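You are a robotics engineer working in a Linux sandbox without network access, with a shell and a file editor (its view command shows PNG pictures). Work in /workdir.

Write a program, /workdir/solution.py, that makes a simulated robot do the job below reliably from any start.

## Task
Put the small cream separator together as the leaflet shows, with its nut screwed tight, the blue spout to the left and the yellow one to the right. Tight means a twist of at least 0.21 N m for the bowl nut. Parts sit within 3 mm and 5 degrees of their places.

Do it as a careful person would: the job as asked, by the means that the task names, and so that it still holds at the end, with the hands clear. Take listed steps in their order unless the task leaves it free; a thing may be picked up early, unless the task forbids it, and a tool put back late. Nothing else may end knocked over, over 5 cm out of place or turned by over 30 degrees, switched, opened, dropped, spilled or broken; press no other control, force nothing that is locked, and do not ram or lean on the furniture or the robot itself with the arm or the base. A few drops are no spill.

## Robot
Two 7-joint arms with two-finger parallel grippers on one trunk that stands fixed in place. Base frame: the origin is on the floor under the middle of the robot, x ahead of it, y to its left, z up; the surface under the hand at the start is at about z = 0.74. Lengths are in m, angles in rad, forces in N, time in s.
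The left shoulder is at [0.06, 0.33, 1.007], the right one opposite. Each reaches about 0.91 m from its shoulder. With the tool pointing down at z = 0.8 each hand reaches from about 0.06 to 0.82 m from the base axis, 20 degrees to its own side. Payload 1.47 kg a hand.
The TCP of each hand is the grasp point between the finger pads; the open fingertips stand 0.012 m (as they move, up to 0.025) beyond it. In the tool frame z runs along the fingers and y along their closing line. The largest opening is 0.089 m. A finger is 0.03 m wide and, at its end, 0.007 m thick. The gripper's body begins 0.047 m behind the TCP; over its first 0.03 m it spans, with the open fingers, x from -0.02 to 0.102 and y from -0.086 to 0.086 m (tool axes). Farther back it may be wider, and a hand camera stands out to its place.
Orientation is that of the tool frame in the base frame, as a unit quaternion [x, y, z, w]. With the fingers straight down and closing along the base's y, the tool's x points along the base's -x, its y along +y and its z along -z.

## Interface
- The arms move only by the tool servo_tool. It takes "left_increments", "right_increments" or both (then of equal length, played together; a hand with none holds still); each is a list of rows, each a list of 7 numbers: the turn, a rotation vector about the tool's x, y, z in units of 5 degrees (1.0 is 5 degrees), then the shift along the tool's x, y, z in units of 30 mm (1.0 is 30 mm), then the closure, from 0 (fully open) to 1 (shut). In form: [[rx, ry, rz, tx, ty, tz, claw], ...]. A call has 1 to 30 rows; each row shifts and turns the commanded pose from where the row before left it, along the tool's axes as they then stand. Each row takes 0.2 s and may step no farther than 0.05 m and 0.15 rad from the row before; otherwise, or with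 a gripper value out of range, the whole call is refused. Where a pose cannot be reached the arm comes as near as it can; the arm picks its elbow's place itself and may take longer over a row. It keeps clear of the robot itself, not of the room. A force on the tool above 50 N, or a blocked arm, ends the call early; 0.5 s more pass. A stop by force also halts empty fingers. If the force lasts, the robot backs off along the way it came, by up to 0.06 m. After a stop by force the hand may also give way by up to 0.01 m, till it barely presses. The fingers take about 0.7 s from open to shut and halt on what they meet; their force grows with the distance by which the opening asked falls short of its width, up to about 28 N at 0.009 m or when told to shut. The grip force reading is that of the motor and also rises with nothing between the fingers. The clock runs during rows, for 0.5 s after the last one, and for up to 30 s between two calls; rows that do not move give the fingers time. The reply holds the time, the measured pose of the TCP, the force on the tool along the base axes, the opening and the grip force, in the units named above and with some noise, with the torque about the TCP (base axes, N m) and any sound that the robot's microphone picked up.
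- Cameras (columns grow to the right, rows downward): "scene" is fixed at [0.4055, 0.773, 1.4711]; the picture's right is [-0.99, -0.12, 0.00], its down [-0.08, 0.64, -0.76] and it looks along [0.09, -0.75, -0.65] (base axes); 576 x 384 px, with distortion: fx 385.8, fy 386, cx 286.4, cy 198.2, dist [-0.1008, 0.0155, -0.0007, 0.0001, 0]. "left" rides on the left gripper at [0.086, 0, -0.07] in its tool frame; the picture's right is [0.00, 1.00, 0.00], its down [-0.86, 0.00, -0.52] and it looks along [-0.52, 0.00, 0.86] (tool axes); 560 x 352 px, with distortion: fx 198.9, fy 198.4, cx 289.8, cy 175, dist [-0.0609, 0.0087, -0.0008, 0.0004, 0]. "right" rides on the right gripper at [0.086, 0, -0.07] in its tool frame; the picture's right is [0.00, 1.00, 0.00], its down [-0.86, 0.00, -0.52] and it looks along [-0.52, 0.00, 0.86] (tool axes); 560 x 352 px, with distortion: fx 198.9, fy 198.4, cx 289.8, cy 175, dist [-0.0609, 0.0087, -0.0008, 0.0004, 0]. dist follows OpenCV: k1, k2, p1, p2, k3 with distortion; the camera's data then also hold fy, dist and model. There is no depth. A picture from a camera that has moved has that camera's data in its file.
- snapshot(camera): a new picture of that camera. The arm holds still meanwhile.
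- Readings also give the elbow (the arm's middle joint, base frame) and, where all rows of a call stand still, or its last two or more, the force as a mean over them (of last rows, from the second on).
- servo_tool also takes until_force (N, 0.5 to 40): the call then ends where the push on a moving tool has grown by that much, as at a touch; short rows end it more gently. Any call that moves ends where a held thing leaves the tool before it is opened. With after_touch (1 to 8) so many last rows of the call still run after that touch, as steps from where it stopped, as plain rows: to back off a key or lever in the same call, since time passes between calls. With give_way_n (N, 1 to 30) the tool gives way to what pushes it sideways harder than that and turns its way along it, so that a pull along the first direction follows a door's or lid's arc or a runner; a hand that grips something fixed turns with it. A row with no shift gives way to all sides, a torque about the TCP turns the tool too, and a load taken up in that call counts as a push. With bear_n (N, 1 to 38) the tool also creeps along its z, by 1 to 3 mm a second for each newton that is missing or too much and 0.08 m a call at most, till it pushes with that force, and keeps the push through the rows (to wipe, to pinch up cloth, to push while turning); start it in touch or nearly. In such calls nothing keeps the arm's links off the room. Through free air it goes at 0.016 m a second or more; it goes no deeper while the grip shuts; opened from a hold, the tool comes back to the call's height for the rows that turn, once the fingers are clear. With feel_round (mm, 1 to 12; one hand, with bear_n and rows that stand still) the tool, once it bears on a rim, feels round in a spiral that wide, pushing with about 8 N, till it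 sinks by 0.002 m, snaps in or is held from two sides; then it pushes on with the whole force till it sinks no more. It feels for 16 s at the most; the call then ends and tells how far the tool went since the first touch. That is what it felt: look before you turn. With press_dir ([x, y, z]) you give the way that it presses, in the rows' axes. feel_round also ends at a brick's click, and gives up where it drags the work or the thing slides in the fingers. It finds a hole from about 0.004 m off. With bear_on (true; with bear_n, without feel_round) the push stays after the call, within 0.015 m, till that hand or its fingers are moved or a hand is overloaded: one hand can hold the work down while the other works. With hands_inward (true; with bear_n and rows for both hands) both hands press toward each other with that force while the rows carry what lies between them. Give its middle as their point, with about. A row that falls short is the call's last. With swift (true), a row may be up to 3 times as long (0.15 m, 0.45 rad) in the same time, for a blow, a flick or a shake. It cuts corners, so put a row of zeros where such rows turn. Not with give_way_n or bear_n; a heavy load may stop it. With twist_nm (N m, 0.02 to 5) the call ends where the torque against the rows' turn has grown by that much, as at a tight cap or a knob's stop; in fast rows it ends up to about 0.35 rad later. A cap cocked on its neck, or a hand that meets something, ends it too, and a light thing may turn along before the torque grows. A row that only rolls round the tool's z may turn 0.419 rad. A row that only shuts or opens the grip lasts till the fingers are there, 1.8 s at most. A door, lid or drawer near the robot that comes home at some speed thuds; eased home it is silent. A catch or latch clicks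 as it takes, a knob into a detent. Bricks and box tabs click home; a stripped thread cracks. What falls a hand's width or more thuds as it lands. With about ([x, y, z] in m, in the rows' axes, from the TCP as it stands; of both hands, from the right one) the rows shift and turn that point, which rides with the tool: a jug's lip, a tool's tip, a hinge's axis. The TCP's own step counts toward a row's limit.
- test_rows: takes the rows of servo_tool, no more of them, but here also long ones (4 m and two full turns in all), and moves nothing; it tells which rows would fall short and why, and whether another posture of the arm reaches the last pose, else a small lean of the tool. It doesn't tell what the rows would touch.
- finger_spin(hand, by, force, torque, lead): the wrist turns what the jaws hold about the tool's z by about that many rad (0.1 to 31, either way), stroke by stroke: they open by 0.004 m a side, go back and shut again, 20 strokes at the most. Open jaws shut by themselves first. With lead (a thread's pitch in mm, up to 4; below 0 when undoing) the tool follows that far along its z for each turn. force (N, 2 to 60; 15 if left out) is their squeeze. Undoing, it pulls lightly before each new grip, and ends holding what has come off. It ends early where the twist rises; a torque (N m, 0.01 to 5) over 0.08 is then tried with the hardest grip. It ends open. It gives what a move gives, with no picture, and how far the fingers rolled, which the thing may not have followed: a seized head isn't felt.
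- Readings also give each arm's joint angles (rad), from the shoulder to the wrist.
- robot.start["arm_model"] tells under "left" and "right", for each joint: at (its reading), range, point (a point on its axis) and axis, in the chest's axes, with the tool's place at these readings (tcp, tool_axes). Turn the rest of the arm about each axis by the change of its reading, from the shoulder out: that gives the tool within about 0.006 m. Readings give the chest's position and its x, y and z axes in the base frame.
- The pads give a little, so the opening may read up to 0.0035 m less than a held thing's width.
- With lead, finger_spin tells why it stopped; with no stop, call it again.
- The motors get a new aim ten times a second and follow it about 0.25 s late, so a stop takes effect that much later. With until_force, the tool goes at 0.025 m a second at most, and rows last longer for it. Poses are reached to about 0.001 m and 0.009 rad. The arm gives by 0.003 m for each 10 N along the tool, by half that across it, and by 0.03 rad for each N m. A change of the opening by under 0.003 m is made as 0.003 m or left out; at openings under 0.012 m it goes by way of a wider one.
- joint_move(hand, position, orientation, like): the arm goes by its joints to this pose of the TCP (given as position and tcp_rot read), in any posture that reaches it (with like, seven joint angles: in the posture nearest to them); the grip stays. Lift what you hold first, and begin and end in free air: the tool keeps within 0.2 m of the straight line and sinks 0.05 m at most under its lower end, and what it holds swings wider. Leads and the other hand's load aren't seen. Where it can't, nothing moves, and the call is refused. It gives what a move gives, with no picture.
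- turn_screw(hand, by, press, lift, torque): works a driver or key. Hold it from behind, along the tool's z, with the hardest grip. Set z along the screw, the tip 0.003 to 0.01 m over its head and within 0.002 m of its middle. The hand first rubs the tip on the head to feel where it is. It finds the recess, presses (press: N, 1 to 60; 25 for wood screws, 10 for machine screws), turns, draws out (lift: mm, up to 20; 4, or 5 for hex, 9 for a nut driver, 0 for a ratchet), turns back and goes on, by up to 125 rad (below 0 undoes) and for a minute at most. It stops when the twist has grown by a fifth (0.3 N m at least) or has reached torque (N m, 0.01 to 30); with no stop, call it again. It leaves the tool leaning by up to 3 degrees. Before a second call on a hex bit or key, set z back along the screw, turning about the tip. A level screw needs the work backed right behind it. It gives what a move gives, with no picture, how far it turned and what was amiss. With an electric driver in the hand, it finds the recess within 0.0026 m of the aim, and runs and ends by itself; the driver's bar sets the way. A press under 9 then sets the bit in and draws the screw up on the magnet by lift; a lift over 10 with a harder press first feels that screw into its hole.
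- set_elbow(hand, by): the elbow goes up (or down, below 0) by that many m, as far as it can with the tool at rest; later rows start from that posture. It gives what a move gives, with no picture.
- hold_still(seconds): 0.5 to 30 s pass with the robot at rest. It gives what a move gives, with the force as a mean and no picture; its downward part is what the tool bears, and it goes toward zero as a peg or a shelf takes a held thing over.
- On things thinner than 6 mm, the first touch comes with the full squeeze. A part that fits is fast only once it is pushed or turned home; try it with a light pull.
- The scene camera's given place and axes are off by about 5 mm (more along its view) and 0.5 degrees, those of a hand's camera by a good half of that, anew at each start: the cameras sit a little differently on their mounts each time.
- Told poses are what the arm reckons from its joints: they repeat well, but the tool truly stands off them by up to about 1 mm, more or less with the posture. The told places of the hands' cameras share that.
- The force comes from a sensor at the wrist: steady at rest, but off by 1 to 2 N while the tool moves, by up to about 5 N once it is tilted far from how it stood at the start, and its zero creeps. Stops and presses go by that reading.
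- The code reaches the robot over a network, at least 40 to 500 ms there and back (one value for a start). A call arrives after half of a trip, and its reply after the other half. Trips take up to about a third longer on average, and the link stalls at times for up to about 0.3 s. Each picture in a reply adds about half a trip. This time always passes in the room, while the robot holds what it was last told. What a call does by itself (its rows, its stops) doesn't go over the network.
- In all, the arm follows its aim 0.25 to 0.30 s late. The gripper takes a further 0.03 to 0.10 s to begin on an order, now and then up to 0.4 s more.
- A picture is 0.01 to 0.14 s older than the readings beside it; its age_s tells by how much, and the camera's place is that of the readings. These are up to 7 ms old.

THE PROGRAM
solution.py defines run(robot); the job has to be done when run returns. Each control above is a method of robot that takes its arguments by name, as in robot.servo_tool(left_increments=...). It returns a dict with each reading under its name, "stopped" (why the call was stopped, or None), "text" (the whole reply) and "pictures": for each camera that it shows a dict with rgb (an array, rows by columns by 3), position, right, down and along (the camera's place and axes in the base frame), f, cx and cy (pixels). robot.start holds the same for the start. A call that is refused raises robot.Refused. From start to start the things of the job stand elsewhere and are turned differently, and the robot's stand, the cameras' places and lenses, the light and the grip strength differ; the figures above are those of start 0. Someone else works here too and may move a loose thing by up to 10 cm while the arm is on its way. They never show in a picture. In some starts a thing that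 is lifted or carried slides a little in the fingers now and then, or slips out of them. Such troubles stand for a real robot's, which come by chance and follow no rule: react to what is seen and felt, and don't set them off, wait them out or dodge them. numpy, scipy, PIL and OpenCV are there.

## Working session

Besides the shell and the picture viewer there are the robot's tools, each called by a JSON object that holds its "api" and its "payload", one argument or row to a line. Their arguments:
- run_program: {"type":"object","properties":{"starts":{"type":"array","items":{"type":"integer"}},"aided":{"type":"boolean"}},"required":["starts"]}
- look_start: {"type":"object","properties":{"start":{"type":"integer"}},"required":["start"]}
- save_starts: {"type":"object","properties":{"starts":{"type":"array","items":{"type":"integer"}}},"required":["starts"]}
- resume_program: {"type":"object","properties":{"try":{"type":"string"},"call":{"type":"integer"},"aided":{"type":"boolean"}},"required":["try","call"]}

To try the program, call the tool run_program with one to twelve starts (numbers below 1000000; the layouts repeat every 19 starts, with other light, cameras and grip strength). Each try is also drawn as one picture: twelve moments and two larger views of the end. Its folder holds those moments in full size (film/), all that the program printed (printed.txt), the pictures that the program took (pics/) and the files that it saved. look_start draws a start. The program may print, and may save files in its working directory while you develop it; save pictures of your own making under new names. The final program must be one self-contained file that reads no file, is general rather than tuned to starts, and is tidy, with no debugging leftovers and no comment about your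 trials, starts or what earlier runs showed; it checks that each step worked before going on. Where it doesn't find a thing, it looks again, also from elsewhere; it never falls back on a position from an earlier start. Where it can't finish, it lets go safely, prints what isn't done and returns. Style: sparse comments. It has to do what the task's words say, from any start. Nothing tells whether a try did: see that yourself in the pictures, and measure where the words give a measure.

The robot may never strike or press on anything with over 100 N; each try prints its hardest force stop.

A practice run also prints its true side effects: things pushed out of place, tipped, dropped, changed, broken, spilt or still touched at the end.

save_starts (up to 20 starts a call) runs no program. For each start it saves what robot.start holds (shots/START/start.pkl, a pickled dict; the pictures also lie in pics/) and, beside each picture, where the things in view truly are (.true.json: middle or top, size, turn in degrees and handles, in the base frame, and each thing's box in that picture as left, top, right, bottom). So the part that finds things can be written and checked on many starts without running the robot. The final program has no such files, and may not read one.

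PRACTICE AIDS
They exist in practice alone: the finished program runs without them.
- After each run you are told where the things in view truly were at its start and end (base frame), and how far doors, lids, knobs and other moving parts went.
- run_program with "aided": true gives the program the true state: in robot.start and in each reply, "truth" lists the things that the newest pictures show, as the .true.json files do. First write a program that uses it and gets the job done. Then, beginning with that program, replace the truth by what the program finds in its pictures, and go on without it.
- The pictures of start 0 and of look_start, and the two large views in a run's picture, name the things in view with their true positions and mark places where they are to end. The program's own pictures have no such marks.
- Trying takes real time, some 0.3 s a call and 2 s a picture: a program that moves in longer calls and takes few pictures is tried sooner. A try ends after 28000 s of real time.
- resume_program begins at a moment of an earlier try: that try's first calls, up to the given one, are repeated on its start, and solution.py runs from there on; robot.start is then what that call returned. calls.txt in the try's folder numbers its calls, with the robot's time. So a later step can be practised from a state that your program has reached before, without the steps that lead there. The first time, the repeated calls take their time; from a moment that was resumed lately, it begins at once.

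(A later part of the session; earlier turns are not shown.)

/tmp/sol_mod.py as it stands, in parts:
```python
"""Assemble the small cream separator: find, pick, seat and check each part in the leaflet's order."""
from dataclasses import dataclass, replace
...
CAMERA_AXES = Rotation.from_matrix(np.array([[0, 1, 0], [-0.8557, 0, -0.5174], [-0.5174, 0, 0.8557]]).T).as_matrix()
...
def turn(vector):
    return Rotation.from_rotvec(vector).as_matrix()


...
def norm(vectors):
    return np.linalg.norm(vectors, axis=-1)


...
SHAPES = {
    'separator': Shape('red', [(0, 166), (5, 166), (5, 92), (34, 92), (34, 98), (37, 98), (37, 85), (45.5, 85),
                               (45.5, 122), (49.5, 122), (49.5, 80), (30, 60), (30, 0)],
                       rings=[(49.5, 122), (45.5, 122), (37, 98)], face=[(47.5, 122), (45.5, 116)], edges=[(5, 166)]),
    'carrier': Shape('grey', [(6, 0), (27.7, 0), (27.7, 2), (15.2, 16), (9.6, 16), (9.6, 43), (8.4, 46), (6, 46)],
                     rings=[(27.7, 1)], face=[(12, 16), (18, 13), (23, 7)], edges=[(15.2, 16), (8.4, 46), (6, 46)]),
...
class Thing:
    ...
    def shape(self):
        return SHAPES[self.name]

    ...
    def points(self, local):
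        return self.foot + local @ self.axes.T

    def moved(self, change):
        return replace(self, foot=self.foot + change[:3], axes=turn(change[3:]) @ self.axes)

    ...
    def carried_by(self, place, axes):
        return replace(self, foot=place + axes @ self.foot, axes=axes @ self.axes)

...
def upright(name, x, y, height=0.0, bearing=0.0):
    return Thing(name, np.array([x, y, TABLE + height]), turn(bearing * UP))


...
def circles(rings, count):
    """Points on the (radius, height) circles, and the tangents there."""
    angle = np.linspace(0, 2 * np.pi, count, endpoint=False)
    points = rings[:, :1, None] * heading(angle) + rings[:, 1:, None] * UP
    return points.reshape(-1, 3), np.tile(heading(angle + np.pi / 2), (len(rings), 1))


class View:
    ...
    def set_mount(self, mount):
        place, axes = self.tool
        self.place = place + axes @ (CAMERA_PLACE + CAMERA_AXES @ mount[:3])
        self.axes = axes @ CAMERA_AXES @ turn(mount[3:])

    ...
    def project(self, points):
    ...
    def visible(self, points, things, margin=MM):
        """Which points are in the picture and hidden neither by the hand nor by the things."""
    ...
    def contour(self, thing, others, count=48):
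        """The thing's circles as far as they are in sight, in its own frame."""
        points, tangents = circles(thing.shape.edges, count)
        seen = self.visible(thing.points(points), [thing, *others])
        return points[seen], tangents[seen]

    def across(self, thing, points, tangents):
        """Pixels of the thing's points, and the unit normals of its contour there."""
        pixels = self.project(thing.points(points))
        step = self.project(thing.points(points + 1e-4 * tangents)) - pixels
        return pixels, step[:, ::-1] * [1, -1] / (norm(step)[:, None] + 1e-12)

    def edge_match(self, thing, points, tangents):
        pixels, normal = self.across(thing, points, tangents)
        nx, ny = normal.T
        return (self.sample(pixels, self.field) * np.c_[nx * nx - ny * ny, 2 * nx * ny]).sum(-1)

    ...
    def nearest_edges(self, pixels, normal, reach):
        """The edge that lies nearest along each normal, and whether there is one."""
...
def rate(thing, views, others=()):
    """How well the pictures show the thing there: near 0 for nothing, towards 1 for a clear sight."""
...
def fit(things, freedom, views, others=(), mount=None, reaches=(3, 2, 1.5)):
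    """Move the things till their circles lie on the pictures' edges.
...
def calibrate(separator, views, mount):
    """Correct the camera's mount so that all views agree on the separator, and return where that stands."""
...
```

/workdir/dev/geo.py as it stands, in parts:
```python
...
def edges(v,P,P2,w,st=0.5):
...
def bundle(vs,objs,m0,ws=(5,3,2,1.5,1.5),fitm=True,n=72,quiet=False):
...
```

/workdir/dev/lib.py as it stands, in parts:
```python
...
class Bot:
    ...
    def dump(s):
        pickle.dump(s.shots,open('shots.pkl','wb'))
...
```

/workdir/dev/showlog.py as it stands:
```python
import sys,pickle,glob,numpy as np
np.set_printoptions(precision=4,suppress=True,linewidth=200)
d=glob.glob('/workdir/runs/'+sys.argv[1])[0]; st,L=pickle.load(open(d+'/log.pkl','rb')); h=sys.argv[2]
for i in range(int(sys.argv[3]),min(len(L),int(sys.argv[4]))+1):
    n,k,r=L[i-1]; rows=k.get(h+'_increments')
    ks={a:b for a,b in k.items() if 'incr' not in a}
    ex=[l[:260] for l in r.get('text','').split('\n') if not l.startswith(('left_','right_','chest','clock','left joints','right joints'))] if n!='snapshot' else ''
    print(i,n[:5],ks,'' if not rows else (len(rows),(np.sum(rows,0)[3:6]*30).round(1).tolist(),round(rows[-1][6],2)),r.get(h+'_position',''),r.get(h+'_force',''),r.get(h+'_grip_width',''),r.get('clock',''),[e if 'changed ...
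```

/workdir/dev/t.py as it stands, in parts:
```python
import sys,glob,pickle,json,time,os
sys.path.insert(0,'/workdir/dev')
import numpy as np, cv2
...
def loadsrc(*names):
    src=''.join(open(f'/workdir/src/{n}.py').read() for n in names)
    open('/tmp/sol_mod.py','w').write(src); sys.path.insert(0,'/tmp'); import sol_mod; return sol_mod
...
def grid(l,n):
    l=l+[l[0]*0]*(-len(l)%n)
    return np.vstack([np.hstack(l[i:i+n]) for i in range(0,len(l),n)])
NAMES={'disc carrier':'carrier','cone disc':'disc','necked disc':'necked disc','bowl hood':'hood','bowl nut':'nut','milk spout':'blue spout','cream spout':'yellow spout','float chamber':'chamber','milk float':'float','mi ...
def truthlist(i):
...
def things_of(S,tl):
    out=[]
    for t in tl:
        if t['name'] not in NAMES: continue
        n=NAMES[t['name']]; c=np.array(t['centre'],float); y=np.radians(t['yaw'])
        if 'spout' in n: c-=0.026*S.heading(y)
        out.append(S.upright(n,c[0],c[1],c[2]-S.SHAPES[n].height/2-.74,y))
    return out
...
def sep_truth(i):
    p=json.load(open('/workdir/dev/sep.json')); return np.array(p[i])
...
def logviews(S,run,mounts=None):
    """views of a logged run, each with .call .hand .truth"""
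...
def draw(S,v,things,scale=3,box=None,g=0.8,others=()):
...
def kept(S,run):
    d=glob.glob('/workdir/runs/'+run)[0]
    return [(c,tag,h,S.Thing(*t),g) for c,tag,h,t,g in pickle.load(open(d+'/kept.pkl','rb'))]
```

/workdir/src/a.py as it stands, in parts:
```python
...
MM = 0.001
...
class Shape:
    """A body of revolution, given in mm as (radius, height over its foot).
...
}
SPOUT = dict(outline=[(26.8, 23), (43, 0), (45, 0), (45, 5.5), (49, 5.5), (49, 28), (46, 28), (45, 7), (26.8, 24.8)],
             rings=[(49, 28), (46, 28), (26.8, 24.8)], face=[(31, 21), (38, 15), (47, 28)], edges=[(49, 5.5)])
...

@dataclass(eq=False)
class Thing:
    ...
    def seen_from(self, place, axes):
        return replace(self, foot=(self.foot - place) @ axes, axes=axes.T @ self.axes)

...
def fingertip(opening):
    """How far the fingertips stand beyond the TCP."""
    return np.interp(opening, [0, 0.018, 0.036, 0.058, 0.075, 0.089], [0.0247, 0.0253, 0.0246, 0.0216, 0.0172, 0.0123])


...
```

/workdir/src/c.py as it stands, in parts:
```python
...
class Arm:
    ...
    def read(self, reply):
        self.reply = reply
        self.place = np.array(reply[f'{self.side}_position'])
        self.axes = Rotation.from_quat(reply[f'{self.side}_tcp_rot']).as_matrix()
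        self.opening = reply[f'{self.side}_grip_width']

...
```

View /workdir/v/a.png

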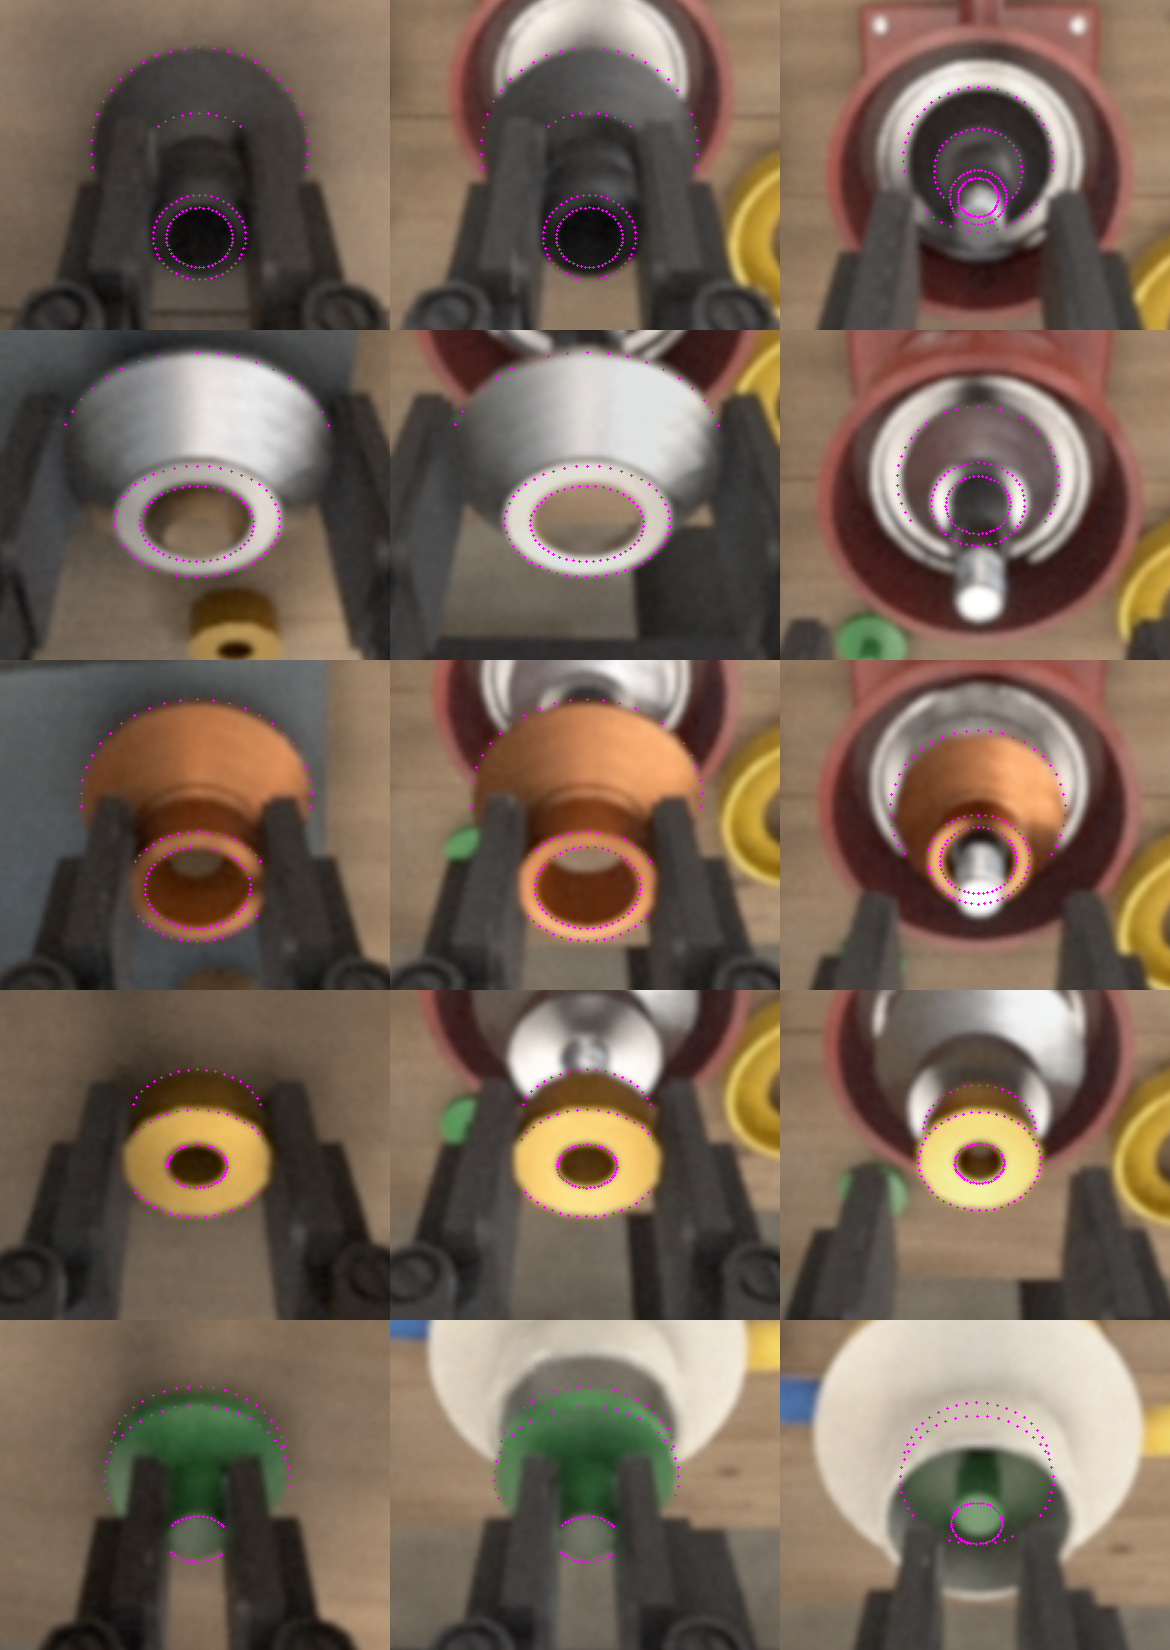

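```bash
cd /workdir && cat > dev/bundle.py <<'E'
import sys; sys.path.insert(0,'/workdir/dev')
from t import *
import scipy.sparse as sp, scipy.sparse.linalg as spl
from collections import defaultdict
S=loadsrc('a','b')
SEATS={'carrier':[92],'disc':[27.5,96,100,104,108,112],'necked disc':[27.5,116],'hood':[92],'nut':[163,154],'blue spout':[116],'yellow spout':[138],'chamber':[160],'float':[178],'tank':[196]}
runs=sys.argv[1:]
P=defaultdict(float); SIG={}
def par(k,s): SIG[k]=s; return P[k]
items=[]
for run in runs:
    V=logviews(S,run); K=kept(S,run); sep=sep_truth(int(run.split('start')[1])%19)
    for v in V:
        v.run=run; v.tool0=v.tool
        v.mount0=np.r_[S.CAMERA_AXES.T@(v.tool[1].T@(v.place-v.tool[0])-S.CAMERA_PLACE),S.Rotation.from_matrix((v.tool[1]@S.CAMERA_AXES).T@v.axes).as_rotvec()]
        th=[(S.upright('separator',*sep[:2]),(run,'sep'),None,.1)]
        held=[k for k in K if k[2]==v.hand and 0<v.call-k[0]<=2]
        holding=[k for k in K if k[2]==v.hand and 2<v.call-k[0]<12 and abs(v.opening-k[4]['width'])<.002]
        if holding: continue
        for t in things_of(S,[t for t in v.truth or [] if t.get('tilt',0)==0]):
            seats=np.array([0]+SEATS[t.name])*1e-3; k=abs(seats-t.height).argmin()
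            if abs(seats[k]-t.height)>.0013: continue
            key=(run,t.name,round(t.foot[0]*1e3/2.5),round(t.foot[1]*1e3/2.5),k)
            t.foot[2]=.74+seats[k]
            if held and S.norm(t.foot-held[0][3].carried_by(*v.tool).foot)<.004: key=key+('held',)
            th.append((t,key,('seat',t.name,seats[k]) if k else None,.5))
        if not v.truth: continue
        items.append((v,th))
print(len(items),'views')
base={n:s.edges.copy() for n,s in S.SHAPES.items()}
cls=lambda n:'spout' if 'spout' in n else n
for it,reach in enumerate([2.5,2,1.5,1.5]):
    for n,s in S.SHAPES.items():
        s.edges=base[n]+np.array([[par(('r',cls(n),j),1.5),par(('z',cls(n),j),1.5)] for j in range(len(base[n]))])*1e-3
    rows=[];idx={}; I=[];J=[];X=[];res=[];tags=[];n0=0
    for v,th in items:
        mk=[('m',v.run,v.hand,j) for j in range(6)]; vk=[('v',v.run,v.call,j) for j in range(6)]
        m=np.array([par(k,s) for k,s in zip(mk,[3]*3+[7]*3)])*1e-3; d=np.array([par(k,s) for k,s in zip(vk,[.35]*3+[1.5]*3)])*1e-3
        v.tool=(v.tool0[0]+d[:3],S.turn(d[3:])@v.tool0[1]); v.set_mount(v.mount0+m)
        now=[t.moved(np.r_[par(key+('x',),s),par(key+('y',),s),par(zk,.4) if zk else 0,0,0,0]*1e-3) for t,key,zk,s in th]
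        for t,(t0,key,zk,s) in zip(now,th):
            if S.norm(t.foot-v.place)>.36: continue
            pts,tan=S.circles(t.shape.edges,48); ring=np.repeat(np.arange(len(t.shape.edges)),48)
            W=t.points(pts); near=[o for o in now if S.norm(o.foot[:2]-t.foot[:2])<.2]
            vis=v.visible(W,near,margin=.002)
            if vis.sum()<8: continue
            pts,tan,ring,W=pts[vis],tan[vis],ring[vis],W[vis]
            px,nm=v.across(t,pts,tan); tg,f=v.nearest_edges(px,nm,reach)
            if f.sum()<5: continue
            pts,ring,W,px,nm,tg=pts[f],ring[f],W[f],px[f],nm[f],tg[f]
            G=np.stack([((v.project(W+1e-4*e)-px)*nm).sum(1)*10 for e in np.eye(3)],1)
            r=((tg-px)*nm).sum(1); N=len(r); ar=np.arange(N)+n0
            def add(k,col,sel=None):
                j=idx.setdefault(k,len(idx)); a=ar if sel is None else ar[sel]
                I.append(a);J.append(np.full(len(a),j));X.append(col if sel is None else col[sel])
            add(key+('x',),G[:,0]);add(key+('y',),G[:,1])
            if zk: add(zk,G[:,2])
            rad=(pts*[1,1,0]/S.norm(pts[:,:2])[:,None])@t.axes.T
            for j in set(ring):
                add(('r',cls(t.name),j),(G*rad).sum(1),ring==j); add(('z',cls(t.name),j),G[:,2],ring==j)
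            Gc=-G@v.axes; Gr=-np.cross(W-v.place,G)@v.axes; Gt=-np.cross(W-v.tool[0],G)
            for j in range(3): add(mk[j],Gc[:,j]);add(mk[3+j],Gr[:,j]);add(vk[j],-G[:,j]);add(vk[3+j],Gt[:,j])
            res.append(r);tags+=[(cls(t.name),j) for j in ring];n0+=N
    A=sp.csr_matrix((np.concatenate(X),(np.concatenate(I),np.concatenate(J))),shape=(n0,len(idx)));r=np.concatenate(res)
    keys=list(idx);sig=np.array([SIG[k] for k in keys]);cur=np.array([P[k] for k in keys]);x=np.zeros(len(keys))
    for _ in range(6):
        w=1/(1+((r-A@x)/.4)**2)/1.0**2
        H=(A.T@sp.diags(w)@A+sp.diags(1/sig**2)).tocsc(); x=spl.spsolve(H,A.T@(w*r)-cur/sig**2)
    for k,d in zip(keys,x): P[k]+=d
    e=r-A@x; print(it,n0,'mad',np.median(abs(e)))
tags=np.array([f'{a}/{b}' for a,b in tags])
for n in S.SHAPES:
    if n=='yellow spout': continue
    print(n,' '.join(f"({b[0]*1e3:.1f},{b[1]*1e3:.1f})->({b[0]*1e3+P[('r',cls(n),j)]:.2f},{b[1]*1e3+P[('z',cls(n),j)]:.2f}) [n{(tags==f'{cls(n)}/{j}').sum()} {np.median(abs(e[tags==f'{cls(n)}/{j}'])):.2f}]" for j,b in enumerate(base[n])))
print({k[1:]:round(v,2) for k,v in P.items() if k[0]=='seat'})
for run in runs:
    for h in('left','right'): print(run,h,np.array([P[('m',run,h,j)] for j in range(6)]).round(2))
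pickle.dump(dict(P),open('/tmp/bundle.pkl','wb'))
E
time python dev/bundle.py 016_start0 016_start1 016_start2 016_start3
```

```text
235 views
0 84558 mad 0.1919407324674843
1 84699 mad 0.1644596746227053
2 84353 mad 0.16047966368828198
3 84360 mad 0.16019711327507175
separator (49.5,122.0)->(49.96,122.30) [n3469 0.13] (45.5,122.0)->(45.73,122.18) [n3483 0.11] (37.0,98.0)->(37.28,97.55) [n3047 0.14] (5.0,166.0)->(4.97,166.68) [n3486 0.20]
carrier (27.7,1.0)->(27.70,0.78) [n1616 0.22] (15.2,16.0)->(15.15,15.62) [n964 0.27] (8.4,46.0)->(8.62,46.11) [n2319 0.46] (6.0,46.0)->(6.08,46.21) [n2237 0.23]
disc (27.7,1.0)->(27.57,2.67) [n8296 0.19] (15.0,16.6)->(15.03,16.99) [n8403 0.15] (10.3,16.6)->(10.31,16.94) [n7971 0.13]
necked disc (27.7,1.0)->(27.51,2.45) [n3159 0.14] (13.8,31.0)->(13.58,31.14) [n3579 0.12] (10.3,31.0)->(10.25,31.17) [n3595 0.18]
hood (19.2,62.0)->(19.09,62.22) [n1244 0.15] (6.2,62.0)->(6.33,62.25) [n719 0.13] (33.0,32.0)->(33.05,33.07) [n944 0.14] (33.0,0.0)->(33.01,0.19) [n499 0.17] (19.2,48.0)->(18.86,50.39) [n523 0.11]
nut (14.8,13.0)->(14.77,13.18) [n2134 0.18] (6.0,13.0)->(5.91,13.33) [n2229 0.23] (14.8,0.0)->(14.57,0.27) [n904 0.13]
blue spout (49.0,28.0)->(49.09,28.36) [n3690 0.16] (46.0,28.0)->(45.66,28.39) [n3319 0.12] (26.8,24.8)->(26.50,25.02) [n3452 0.21] (49.0,5.5)->(48.86,6.19) [n1242 0.17]
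chamber (49.0,7.0)->(49.25,8.91) [n637 0.13] (25.0,46.0)->(24.66,46.54) [n515 0.20]
float (21.0,8.0)->(20.63,7.80) [n2567 0.13] (21.0,0.0)->(20.64,1.06) [n1054 0.37] (6.4,26.0)->(6.00,25.86) [n2622 0.22]
tank (64.5,64.0)->(64.57,64.69) [n442 0.23]
{('disc', np.float64(0.0275)): np.float64(-0.05), ('necked disc', np.float64(0.0275)): np.float64(0.16), ('carrier', np.float64(0.092)): np.float64(0.13), ('disc', np.float64(0.096)): np.float64(-0.37), ('disc', np.float64(0.1)): np.float64(-0.34), ('disc', np.float64(0.10400000000000001)): np.float64(0.0), ('disc', np.float64(0.108)): np.float64(0.69), ('disc', np.float64(0.112)): np.float64(0.24), ('necked disc', np.float64(0.116)): np.float64(-0.03), ('hood', np.float64(0.092)): np.float64(0.37), ('nut', np.float64(0.163)): np.float64(0.12), ('nut', np.float64(0.154)): np.float64(0.37), ('blue spout', np.float64(0.116)): np.float64(-0.14), ('yellow spout', np.float64(0.138)): np.float64(0.28), ('chamber', np.float64(0.16)): np.float64(-0.12), ('float', np.float64(0.178)): np.float64(0.05), ('tank', np.float64(0.196)): np.float64(0.38)}
016_start0 left [ 0.47  0.93 -1.15  3.07 -3.22  0.3 ]
016_start0 right [-1.03  0.27 -1.26 -0.29  5.53  1.13]
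016_start1 left [ 0.06  0.27 -1.23  1.24 -3.68 -0.13]
016_start1 right [-0.86  0.15 -1.62  1.49  3.94 -1.35]
016_start2 left [ 0.23  0.9  -1.31  2.71 -2.57 -1.25]
016_start2 right [-0.75  0.77 -1.43  2.15  3.27  0.11]
016_start3 left [ 0.24  0.52 -1.22  0.88 -3.96 -2.52]
016_start3 right [-0.59  1.12 -1.2   3.19  2.78  1.61]
real	0m35.992s
user	0m33.045s
sys	0m3.026s
```

```bash
cd /workdir && python - <<'E'
s=open('src/a.py').read()
i=s.index('SPOUT = dict('); j=s.index('@dataclass(eq=False)')
s=s[:i]+'''SPOUT = dict(outline=[(26.5, 23), (43, 0), (45, 0), (45, 6), (49, 6), (49, 28), (45.7, 28), (45, 7), (26.5, 24.8)],
             rings=[(49.1, 28.2), (45.7, 28.2), (26.5, 24.8)], face=[(31, 21), (38, 15), (47, 28)], edges=[(48.9, 6)])
SHAPES = {
    'separator': Shape('red', [(0, 166), (5, 166), (5, 92), (34, 92), (34, 97.5), (37.3, 97.5), (37.3, 85), (45.8, 85),
                               (45.8, 122), (50, 122), (50, 80), (30, 60), (30, 0)],
                       rings=[(50, 122.1), (45.75, 122), (37.3, 97.4)], face=[(47.5, 122), (45.5, 116)], edges=[(5, 166.5)]),
    'carrier': Shape('grey', [(6, 0), (27.7, 0), (27.7, 2), (15.2, 15.5), (9.6, 15.5), (9.6, 43), (8.6, 46), (6, 46)],
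                     rings=[(27.7, 0.7)], face=[(12, 16), (18, 13), (23, 7)], edges=[(15.15, 15.5), (8.6, 46), (6.1, 46)]),
    'disc': Shape('steel', [(27.6, 0), (27.6, 2.5), (15, 16.8), (10.3, 16.8), (10.3, 14), (13, 14)],
                  rings=[(27.6, 2.5), (15, 16.8), (10.3, 16.8)], face=[(13, 16.8), (18, 13), (23, 7)]),
    'necked disc': Shape('copper', [(27.5, 0), (27.5, 2.3), (15, 16.8), (13.6, 16.8), (13.6, 31), (10.3, 31), (10.3, 14)],
                         rings=[(27.5, 2.3), (13.6, 31), (10.25, 31)], face=[(12, 31), (18, 13), (23, 7)]),
    'hood': Shape('steel', [(33, 0), (33, 33), (19, 50), (19, 62), (6.3, 62), (6.3, 48), (16, 48), (31, 30)],
                  rings=[(19.1, 62), (6.3, 62), (33, 32.9)], face=[(10, 62), (15, 62), (26, 40)],
                  edges=[(33, 0), (18.9, 50.2)]),
    'nut': Shape('brass', [(6, 0), (14.7, 0), (14.7, 13), (6, 13)],
                 rings=[(14.8, 13), (5.9, 13.1)], face=[(9, 13), (12, 13)], edges=[(14.6, 0.1)]),
    'blue spout': Shape('blue', **SPOUT),
    'yellow spout': Shape('yellow', **SPOUT),
    'chamber': Shape('white', [(45, 0), (45, 6), (49, 6), (49, 8.7), (25.5, 18), (25.5, 44), (24.7, 46), (22.8, 46),
                               (22.8, 18), (0, 18)], rings=[(49.25, 8.7), (24.7, 46.4)], face=[(32, 15), (38, 13), (44, 10)]),
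    'float': Shape('green', [(0, 0), (20.6, 0), (20.6, 7.6), (6, 7.6), (6, 25.7), (0, 25.7)],
                   rings=[(20.6, 7.6)], face=[(3, 26), (11, 8), (17, 8)], edges=[(20.6, 0.9), (6, 25.7)]),
    'tank': Shape('steel', [(0, 0), (29, 0), (29, 10), (52, 12), (65, 40), (65, 64), (62, 64), (62, 40), (50, 15), (0, 13)],
                  rings=[(64.6, 64.5)], face=[(20, 14), (35, 14), (50, 20)]),
}


'''+s[j:]
open('src/a.py','w').write(s)
E
cat >> dev/t.py <<'E'
def recal(S,V,sep):
    M={}
    for h in('left','right'):
        vs=[v for v in V if v.hand==h][:6]; m=np.zeros(6)
        for v in vs: v.set_mount(m)
        s=S.calibrate(S.upright('separator',*sep[:2]),vs,m); M[h]=m; M[h+'S']=s.foot
        for v in V:
            if v.hand==h: v.set_mount(m)
    return M
E
cat > dev/inhand.py <<'E'
import sys; sys.path.insert(0,'/workdir/dev')
from t import *
S=loadsrc('a','b','c','d','e'); S.note=lambda*a:None; S.truth_note=lambda*a:None
np.set_printoptions(precision=1)
def est(v,held,g):
    thing=held.carried_by(*v.tool); x,y,z=v.tool[1].T; MM=1e-3
    lever=thing.foot-v.tool[0]-v.tool[1]@((S.fingertip(g['width'])-g['depth'])*S.UP)
    slide,sink,swing,sag=np.r_[x,0,0,0],np.r_[z,0,0,0],np.r_[np.cross(y,lever),y],np.r_[np.cross(x,lever),x]
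    fr=[1.5*MM*slide,1.5*MM*sink,.7*MM*np.r_[y,0,0,0],.03*swing,(.012 if g['aside'] else .005)*sag]
    t=S.fit([thing],[fr],[v])[0]; n=t.seen_from(*v.tool)
    return np.r_[(n.foot-held.foot)*1e3,np.degrees(S.Rotation.from_matrix(n.axes@held.axes.T).as_rotvec())[:2]],S.rate(t,[v])
for run in sys.argv[1:]:
    V=logviews(S,run); K=kept(S,run); sep=sep_truth(int(run.split('start')[1])%19); M=recal(S,V,sep)
    print(run,(M['leftS'][:2]-sep[:2])*1e3,(M['rightS'][:2]-sep[:2])*1e3)
    for c,tag,h,t,g in K:
        vs=[v for v in V if v.call>c][:2]
        if len(vs)<2 or abs(vs[1].opening-g['width'])>.002: continue
        (a,ra),(b,rb)=[est(v,t,g) for v in vs]
        print(f'{c} {t.name:13s} closed',a,f'{ra:.2f}','over',b,f'{rb:.2f}','diff',b-a)
E
python dev/inhand.py 016_start0 016_start1 016_start2 016_start3
```

```text
016_start0 [ 0.1 -0.2] [0.3 0.1]
101 carrier       closed [-0.1  0.3 -0.3  0.   0.4] 0.33 over [-0.4  0.3 -0.1  0.   0.3] 0.31 diff [-0.3  0.   0.2  0.  -0. ]
130 disc          closed [-0.1  0.3 -0.3  0.7  0.3] 0.56 over [-0.4  0.3 -0.4  0.8 -0.5] 0.54 diff [-0.3  0.  -0.1  0.1 -0.7]
151 disc          closed [ 0.   0.3 -0.5  0.8  0.2] 0.59 over [ 0.2  0.3 -0.5  0.8  0.9] 0.52 diff [ 0.2  0.  -0.   0.   0.7]
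174 disc          closed [ 0.   0.2 -0.  -0.2  0.1] 0.55 over [-0.3  0.4  0.2 -0.9 -0.8] 0.49 diff [-0.4  0.2  0.2 -0.7 -0.9]
205 disc          closed [-0.1  0.3 -0.2 -0.1  0.1] 0.60 over [ 0.4  0.3 -0.4  0.   0.9] 0.51 diff [ 0.5  0.1 -0.2  0.1  0.8]
227 disc          closed [ 0.3  0.3  0.1 -0.4  0.3] 0.60 over [-0.2  0.3  0.5 -0.4 -0.8] 0.55 diff [-0.5  0.   0.4 -0.1 -1.1]
248 necked disc   closed [-0.2  0.3 -0.1  0.1 -0. ] 0.58 over [-0.5  0.3  0.  -0.1 -0.4] 0.42 diff [-0.3 -0.   0.1 -0.1 -0.4]
271 hood          closed [ 0.  -0.2 -0.   0.1  0.2] 0.61 over [-0.3 -0.1 -0.2  0.  -0.1] 0.65 diff [-0.3  0.  -0.2 -0.1 -0.3]
294 nut           closed [ 0.5  0.3 -0.4 -0.  -0.1] 0.55 over [ 0.1  0.3 -0.1  0.  -0.1] 0.45 diff [-0.4 -0.   0.4  0.1  0. ]
330 blue spout    closed [ 0.6  0.3 -0.7  0.6  0.1] 0.59 over [ 0.6  0.4 -0.6  0.8  0.2] 0.55 diff [-0.   0.1  0.   0.1  0. ]
355 yellow spout  closed [ 0.8 -0.  -0.2  1.1  0.1] 0.64 over [ 0.8  0.1 -0.4  1.1  0.5] 0.58 diff [ 0.   0.1 -0.2 -0.   0.4]
379 chamber       closed [0.2 0.1 0.5 0.  0.4] 0.55 over [0.1 0.1 0.5 0.1 0.4] 0.51 diff [-0.  0.  0.  0. -0.]
402 float         closed [-0.9  0.3 -0.5 -1.2 -1. ] 0.11 over [-1.1  0.2  0.6 -0.   1.9] 0.22 diff [-0.2 -0.1  1.1  1.2  2.9]
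459 tank          closed [-1.1 -0.3  0.5  0.1 -0.1] 0.53 over [ 0.7 -0.5  0.1  0.2  0.8] 0.50 diff [ 1.8 -0.2 -0.4  0.1  0.9]
016_start1 [-0.4 -0.6] [-0.7 -0.6]
48 carrier       closed [-0.6  0.2 -0.2 -0.   0.1] 0.33 over [-0.8  0.1  0.1  0.1  0.3] 0.29 diff [-0.1 -0.1  0.3  0.1  0.2]
71 disc          closed [-0.9  0.3 -0.3 -0.3 -0.2] 0.52 over [-0.8  0.3 -0.4 -0.1  0.3] 0.44 diff [ 0.1 -0.  -0.1  0.2  0.5]
94 disc          closed [-0.4  0.3 -0.1  0.3 -0.3] 0.55 over [-0.6  0.3 -0.1  0.3 -0.4] 0.45 diff [-0.2  0.   0.1  0.  -0.2]
116 disc          closed [-0.6  0.2 -0.6  1.  -0.3] 0.60 over [-0.5  0.3  1.5 -0.   4.1] 0.16 diff [ 0.1  0.   2.1 -1.   4.4]
140 disc          closed [-0.8  0.3  0.1 -0.2 -0.2] 0.48 over [-0.7  0.3 -0.1 -0.   0.1] 0.45 diff [ 0.1  0.  -0.2  0.2  0.3]
162 disc          closed [-0.3  0.3 -0.2  0.5 -0.3] 0.61 over [-0.4  0.3 -1.   0.8 -0.1] 0.43 diff [-0.1  0.  -0.8  0.3  0.2]
185 necked disc   closed [-0.5  0.3 -0.6  0.1 -0.1] 0.62 over [1.6 0.1 0.6 0.1 2.3] 0.22 diff [ 2.1 -0.2  1.2  0.1  2.4]
206 hood          closed [ 0.4  0.3 -0.2 -0.1  0.1] 0.47 over [ 0.3  0.2 -0.2  0.  -0. ] 0.43 diff [-0.1 -0.1 -0.   0.1 -0.1]
230 nut           closed [ 0.6  0.2 -1.4 -0.   0.4] 0.54 over [ 0.2  0.3 -1.1  0.  -0.4] 0.30 diff [-0.4  0.1  0.3  0.  -0.8]
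266 blue spout    closed [ 0.5  0.3  0.4 -0.  -0.2] 0.55 over [ 0.5  0.2  0.6  0.1 -0.2] 0.54 diff [-0.  -0.1  0.2  0.1  0. ]
288 yellow spout  closed [ 0.5 -0.  -0.7 -0.7  1.6] 0.55 over [ 0.5  0.1 -0.7  0.1  1.5] 0.59 diff [ 0.   0.1  0.   0.8 -0.1]
310 chamber       closed [ 0.2 -0.   0.2 -0.1  0.3] 0.58 over [ 0.2  0.   0.2 -0.2  0.2] 0.55 diff [-0.   0.1 -0.  -0.1 -0.1]
334 float         closed [-0.1 -0.5 -1.3  2.1 -3.5] 0.19 over [-0.   0.2 -1.4  0.1 -3.5] 0.18 diff [ 0.1  0.7 -0.1 -2.   0. ]
355 tank          closed [ 0.5  0.9 -0.8 -0.1 -0.3] 0.50 over [ 0.4  1.7 -0.6 -1.4  0.2] 0.46 diff [-0.1  0.8  0.1 -1.3  0.5]
016_start2 [ 0.  -0.3] [ 0.5 -0.1]
50 carrier       closed [-0.6  0.2 -0.   0.1 -0. ] 0.31 over [-0.7  0.3  0.   0.  -0.2] 0.22 diff [-0.1  0.1  0.  -0.1 -0.2]
71 disc          closed [ 0.6  0.2 -0.5  0.5  0.4] 0.52 over [ 0.4  0.3 -0.2  0.2  0.1] 0.52 diff [-0.2  0.1  0.2 -0.3 -0.2]
92 disc          closed [-0.5  0.   0.  -0.2 -0.5] 0.38 over [ 0.1  0.1 -0.3 -0.8  0.4] 0.54 diff [ 0.6  0.1 -0.3 -0.6  1. ]
114 disc          closed [ 0.2  0.1 -0.  -0.3  0.1] 0.42 over [ 0.7  0.1 -0.3 -0.6  0.6] 0.54 diff [ 0.5 -0.  -0.2 -0.3  0.5]
136 disc          closed [ 0.2  0.1 -0.  -0.3  0.2] 0.55 over [ 0.5  0.  -0.1 -0.2  0.6] 0.55 diff [ 0.3 -0.  -0.   0.1  0.4]
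157 disc          closed [ 0.6  0.1 -0.  -0.   0.3] 0.59 over [ 0.7  0.1  0.1 -0.   0.6] 0.53 diff [ 0.1  0.   0.1 -0.   0.3]
178 necked disc   closed [-0.7  0.1 -0.   0.   0.1] 0.60 over [-0.4  0.1 -0.1  0.   0.2] 0.57 diff [ 0.2 -0.  -0.1  0.   0.1]
199 hood          closed [ 0.5 -0.1 -0.1  0.   0. ] 0.56 over [ 0.4  0.1 -0.2 -0.1 -0.2] 0.52 diff [-0.2  0.2 -0.1 -0.1 -0.2]
221 nut           closed [-0.1  0.1 -0.4  0.  -0.3] 0.65 over [-0.7  0.1  0.1 -0.  -1. ] 0.63 diff [-0.6 -0.   0.5 -0.  -0.6]
256 blue spout    closed [ 0.4  0.3  0.3  0.1 -1.7] 0.61 over [ 0.5  0.3  0.4 -0.   0.2] 0.66 diff [ 0.1 -0.   0.1 -0.2  1.9]
280 yellow spout  closed [ 0.   0.1 -0.1 -0.1 -0.1] 0.62 over [ 0.3  0.4 -0.3 -0.3  0.1] 0.57 diff [ 0.3  0.3 -0.2 -0.3  0.2]
305 chamber       closed [-0.2  0.2  0.1  0.1  0.3] 0.49 over [-0.2  0.2  0.  -0.   0.2] 0.53 diff [ 0.  -0.  -0.1 -0.1 -0.1]
326 float         closed [-0.1  0.1 -0.4  0.1 -0.7] 0.15 over [ 0.1 -0.1 -1.   0.  -0.9] 0.15 diff [ 0.2 -0.3 -0.6 -0.1 -0.2]
348 tank          closed [-0.1 -1.8  0.   2.7  1.5] 0.49 over [ 0.  -1.9 -0.   2.8  1.5] 0.47 diff [ 0.1 -0.1 -0.1  0.1  0.1]
016_start3 [-0.  -1.1] [ 0.7 -0.5]
48 carrier       closed [-0.4  0.1  0.2 -0.1  0.2] 0.34 over [-0.9  0.1  2.6 -0.   0.8] 0.32 diff [-0.6  0.   2.4  0.   0.6]
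69 disc          closed [-0.5 -0.   0.2  0.1 -0.1] 0.53 over [-0.3 -0.   0.2  0.1 -0. ] 0.45 diff [ 0.2  0.  -0.1 -0.   0. ]
90 disc          closed [-0.2 -0.  -0.3 -0.1 -0.1] 0.57 over [ 0.1 -0.  -0.5 -0.   0.5] 0.44 diff [ 0.3  0.  -0.2  0.1  0.6]
113 disc          closed [-0.2 -0.1  0.   0.7 -0.1] 0.57 over [-0.3 -0.   0.1  0.6 -0.3] 0.46 diff [-0.1  0.   0.1 -0.1 -0.2]
136 disc          closed [ 0.  -0.1 -0.4  0.8  0.1] 0.58 over [-0.3 -0.1 -0.6  1.  -0.8] 0.45 diff [-0.4 -0.  -0.1  0.3 -0.9]
160 disc          closed [ 0.1 -0.  -0.2  0.6 -0.1] 0.56 over [-0.2 -0.1 -0.3  1.1 -0.7] 0.45 diff [-0.3 -0.1 -0.2  0.5 -0.7]
```

```bash
cd /workdir && grep -h -A1 "inspect" runs/016_start1/notes.txt | grep -v "^--" | cut -c1-140 | sed -n '7,8p;13,14p'; python - <<'E'
import sys; sys.path.insert(0,'dev')
from t import *
S=loadsrc('a','b'); np.set_printoptions(precision=1)
ims=[]
for run,c0 in(('016_start1',116),('016_start1',185),('016_start3',48)):
    V=logviews(S,run); K=kept(S,run); recal(S,V,sep_truth(int(run[-1])))
    c,tag,h,t,g=[k for k in K if k[0]==c0][0]
    vs=[v for v in V if v.call>c][:2]
    for v in vs:
        th=t.carried_by(*v.tool); ims.append(draw(S,v,[th],3,(th.foot+[0,0,.01],130,110)))
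    x,y,z=v.tool[1].T; con=v.contour(th,[])
    ch=[np.r_[a*1e-3*x+b*1e-3*z,c*y] for a in np.arange(-6,6.1,.5) for b in np.arange(-4,6,.5) for c in np.arange(-.15,.16,.03)]
    best=max(ch,key=lambda c:v.edge_match(th.moved(c),*con).mean())
    f=S.fit([th.moved(best)],[np.diag([2e-3]*3+[.05]*2+[0])[:5]],[v])[0]; n=f.seen_from(*v.tool)
    print(t.name,(n.foot-t.foot)*1e3,np.degrees(S.Rotation.from_matrix(n.axes@t.axes.T).as_rotvec()),S.rate(f,[v]))
    ims.append(draw(S,v,[f],3,(th.foot+[0,0,.01],130,110)))
cv2.imwrite('v/a.png',grid(ims,3))
E
python dev/showlog.py 016_start1 left 116 124 | cut -c1-200;  python dev/showlog.py 016_start0 right 72 77 | cut -c1-200; python dev/showlog.py 016_start0 right 429 436 | cut -c1-200
```

```text
123 inspect [-0.1 -0.0 17.7] change [-0.8 -0.0 -1.8] rot [2.8 -0.1 -0.0] best [0.0 -0.0 2.0 0.0 0.0 0.0] 0.448
123       truth-est [0.1 0.9 -0.3] tilt 3 yaw -99.0
192 inspect [-3.0 0.1 50.8] change [-2.4 0.1 7.3] rot [-0.0 0.1 0.0] best [-2.8 1.0 -8.0 0.0 0.0 0.0] 0.504
192       truth-est [1.2 0.3 1.0] tilt 0 yaw -92.0
disc [-1.9  0.2 -1.8] [ 3.  -0.7 -0.1] 0.44335613483920633
necked disc [-1.3  0.2  5.4] [ 0.1 -0.   0. ] 0.5121464746441814
carrier [-1.   0.1  2.7] [-0.   0.8 -0. ] 0.3181150649616027
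116 servo {} (1, [0.0, 0.0, 0.0], 1.0) [0.5043, 0.3055, 0.787] [0.3, 0.2, 0.1] 0.054 254.6 []
117 hold_ {'seconds': 0.5}  [0.5043, 0.3055, 0.787] [0.3, 0.1, 0.0] 0.054 255.9 []
118 snaps {'camera': 'left'}      []
119 servo {} (6, [-0.2, 0.2, -50.7], 1.0) [0.5046, 0.3052, 0.8373] [0.5, 0.1, 0.1] 0.054 258.6 []
120 servo {} (3, [-0.4, 0.4, -100.1], 1.0) [0.5048, 0.305, 0.9376] [0.1, 0.8, 0.0] 0.054 260.0 []
121 servo {} (10, [21.2, 304.3, 1.1], 1.0) [0.4792, -0.0009, 0.9357] [0.4, 0.4, -0.1] 0.054 263.1 []
122 hold_ {'seconds': 0.5}  [0.4792, -0.0006, 0.9357] [0.5, 0.2, -0.1] 0.054 264.4 []
123 snaps {'camera': 'left'}      []
124 servo {} (1, [0.1, -0.1, -0.9], 1.0) [0.479, -0.0006, 0.9376] [0.5, 0.2, -0.1] 0.054 266.2 []
72 servo {} (1, [0.0, 0.0, 0.0], 1.0) [0.3628, -0.0903, 0.7891] [-0.1, 0.0, 0.3] 0.0201 202.4 []
73 hold_ {'seconds': 0.5}  [0.3628, -0.0903, 0.7891] [0.0, 0.0, 0.7] 0.0201 203.8 []
74 snaps {'camera': 'right'}      []
75 servo {} (8, [-0.0, 0.0, -75.0], 1.0) [0.3632, -0.0899, 0.8414] [-0.3, 0.0, 0.0] 0.0 206.3 ['stopped in row 6 (right hand): the held thing left the tool; the commanded pose is now the measured one'
76 hold_ {'seconds': 0.5}  [0.3633, -0.0901, 0.8412] [0.1, 0.1, 0.1] 0.0 207.6 []
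77 snaps {'camera': 'right'}      []
429 servo {} (1, [0.0, 0.0, 0.0], 1.0) [0.6514, -0.3697, 0.8124] [0.0, -0.3, 0.2] 0.0065 1052.0 []
430 hold_ {'seconds': 0.5}  [0.6514, -0.3697, 0.8124] [0.1, -0.4, 0.1] 0.0065 1053.3 []
431 snaps {'camera': 'right'}      []
432 servo {} (8, [-0.3, 0.0, -75.0], 1.0) [0.6511, -0.3698, 0.8871] [-0.2, -0.4, -1.8] 0.0065 1056.3 []
433 servo {} (4, [-0.7, 0.1, -143.1], 1.0) [0.6507, -0.3688, 1.0311] [-0.3, -0.5, -1.3] 0.0065 1058.1 []
434 servo {} (12, [-121.9, -356.6, 0.7], 1.0) [0.597, -0.2131, 1.0298] [-0.2, -0.4, 0.3] 0.0 1060.0 ['heard: thud', 'stopped in row 5 (right hand): the held thing left the tool; the commanded pose is 
435 hold_ {'seconds': 0.5}  [0.5971, -0.2131, 1.0299] [-0.4, -0.3, 0.1] 0.0 1061.3 []
436 snaps {'camera': 'right'}      []
```

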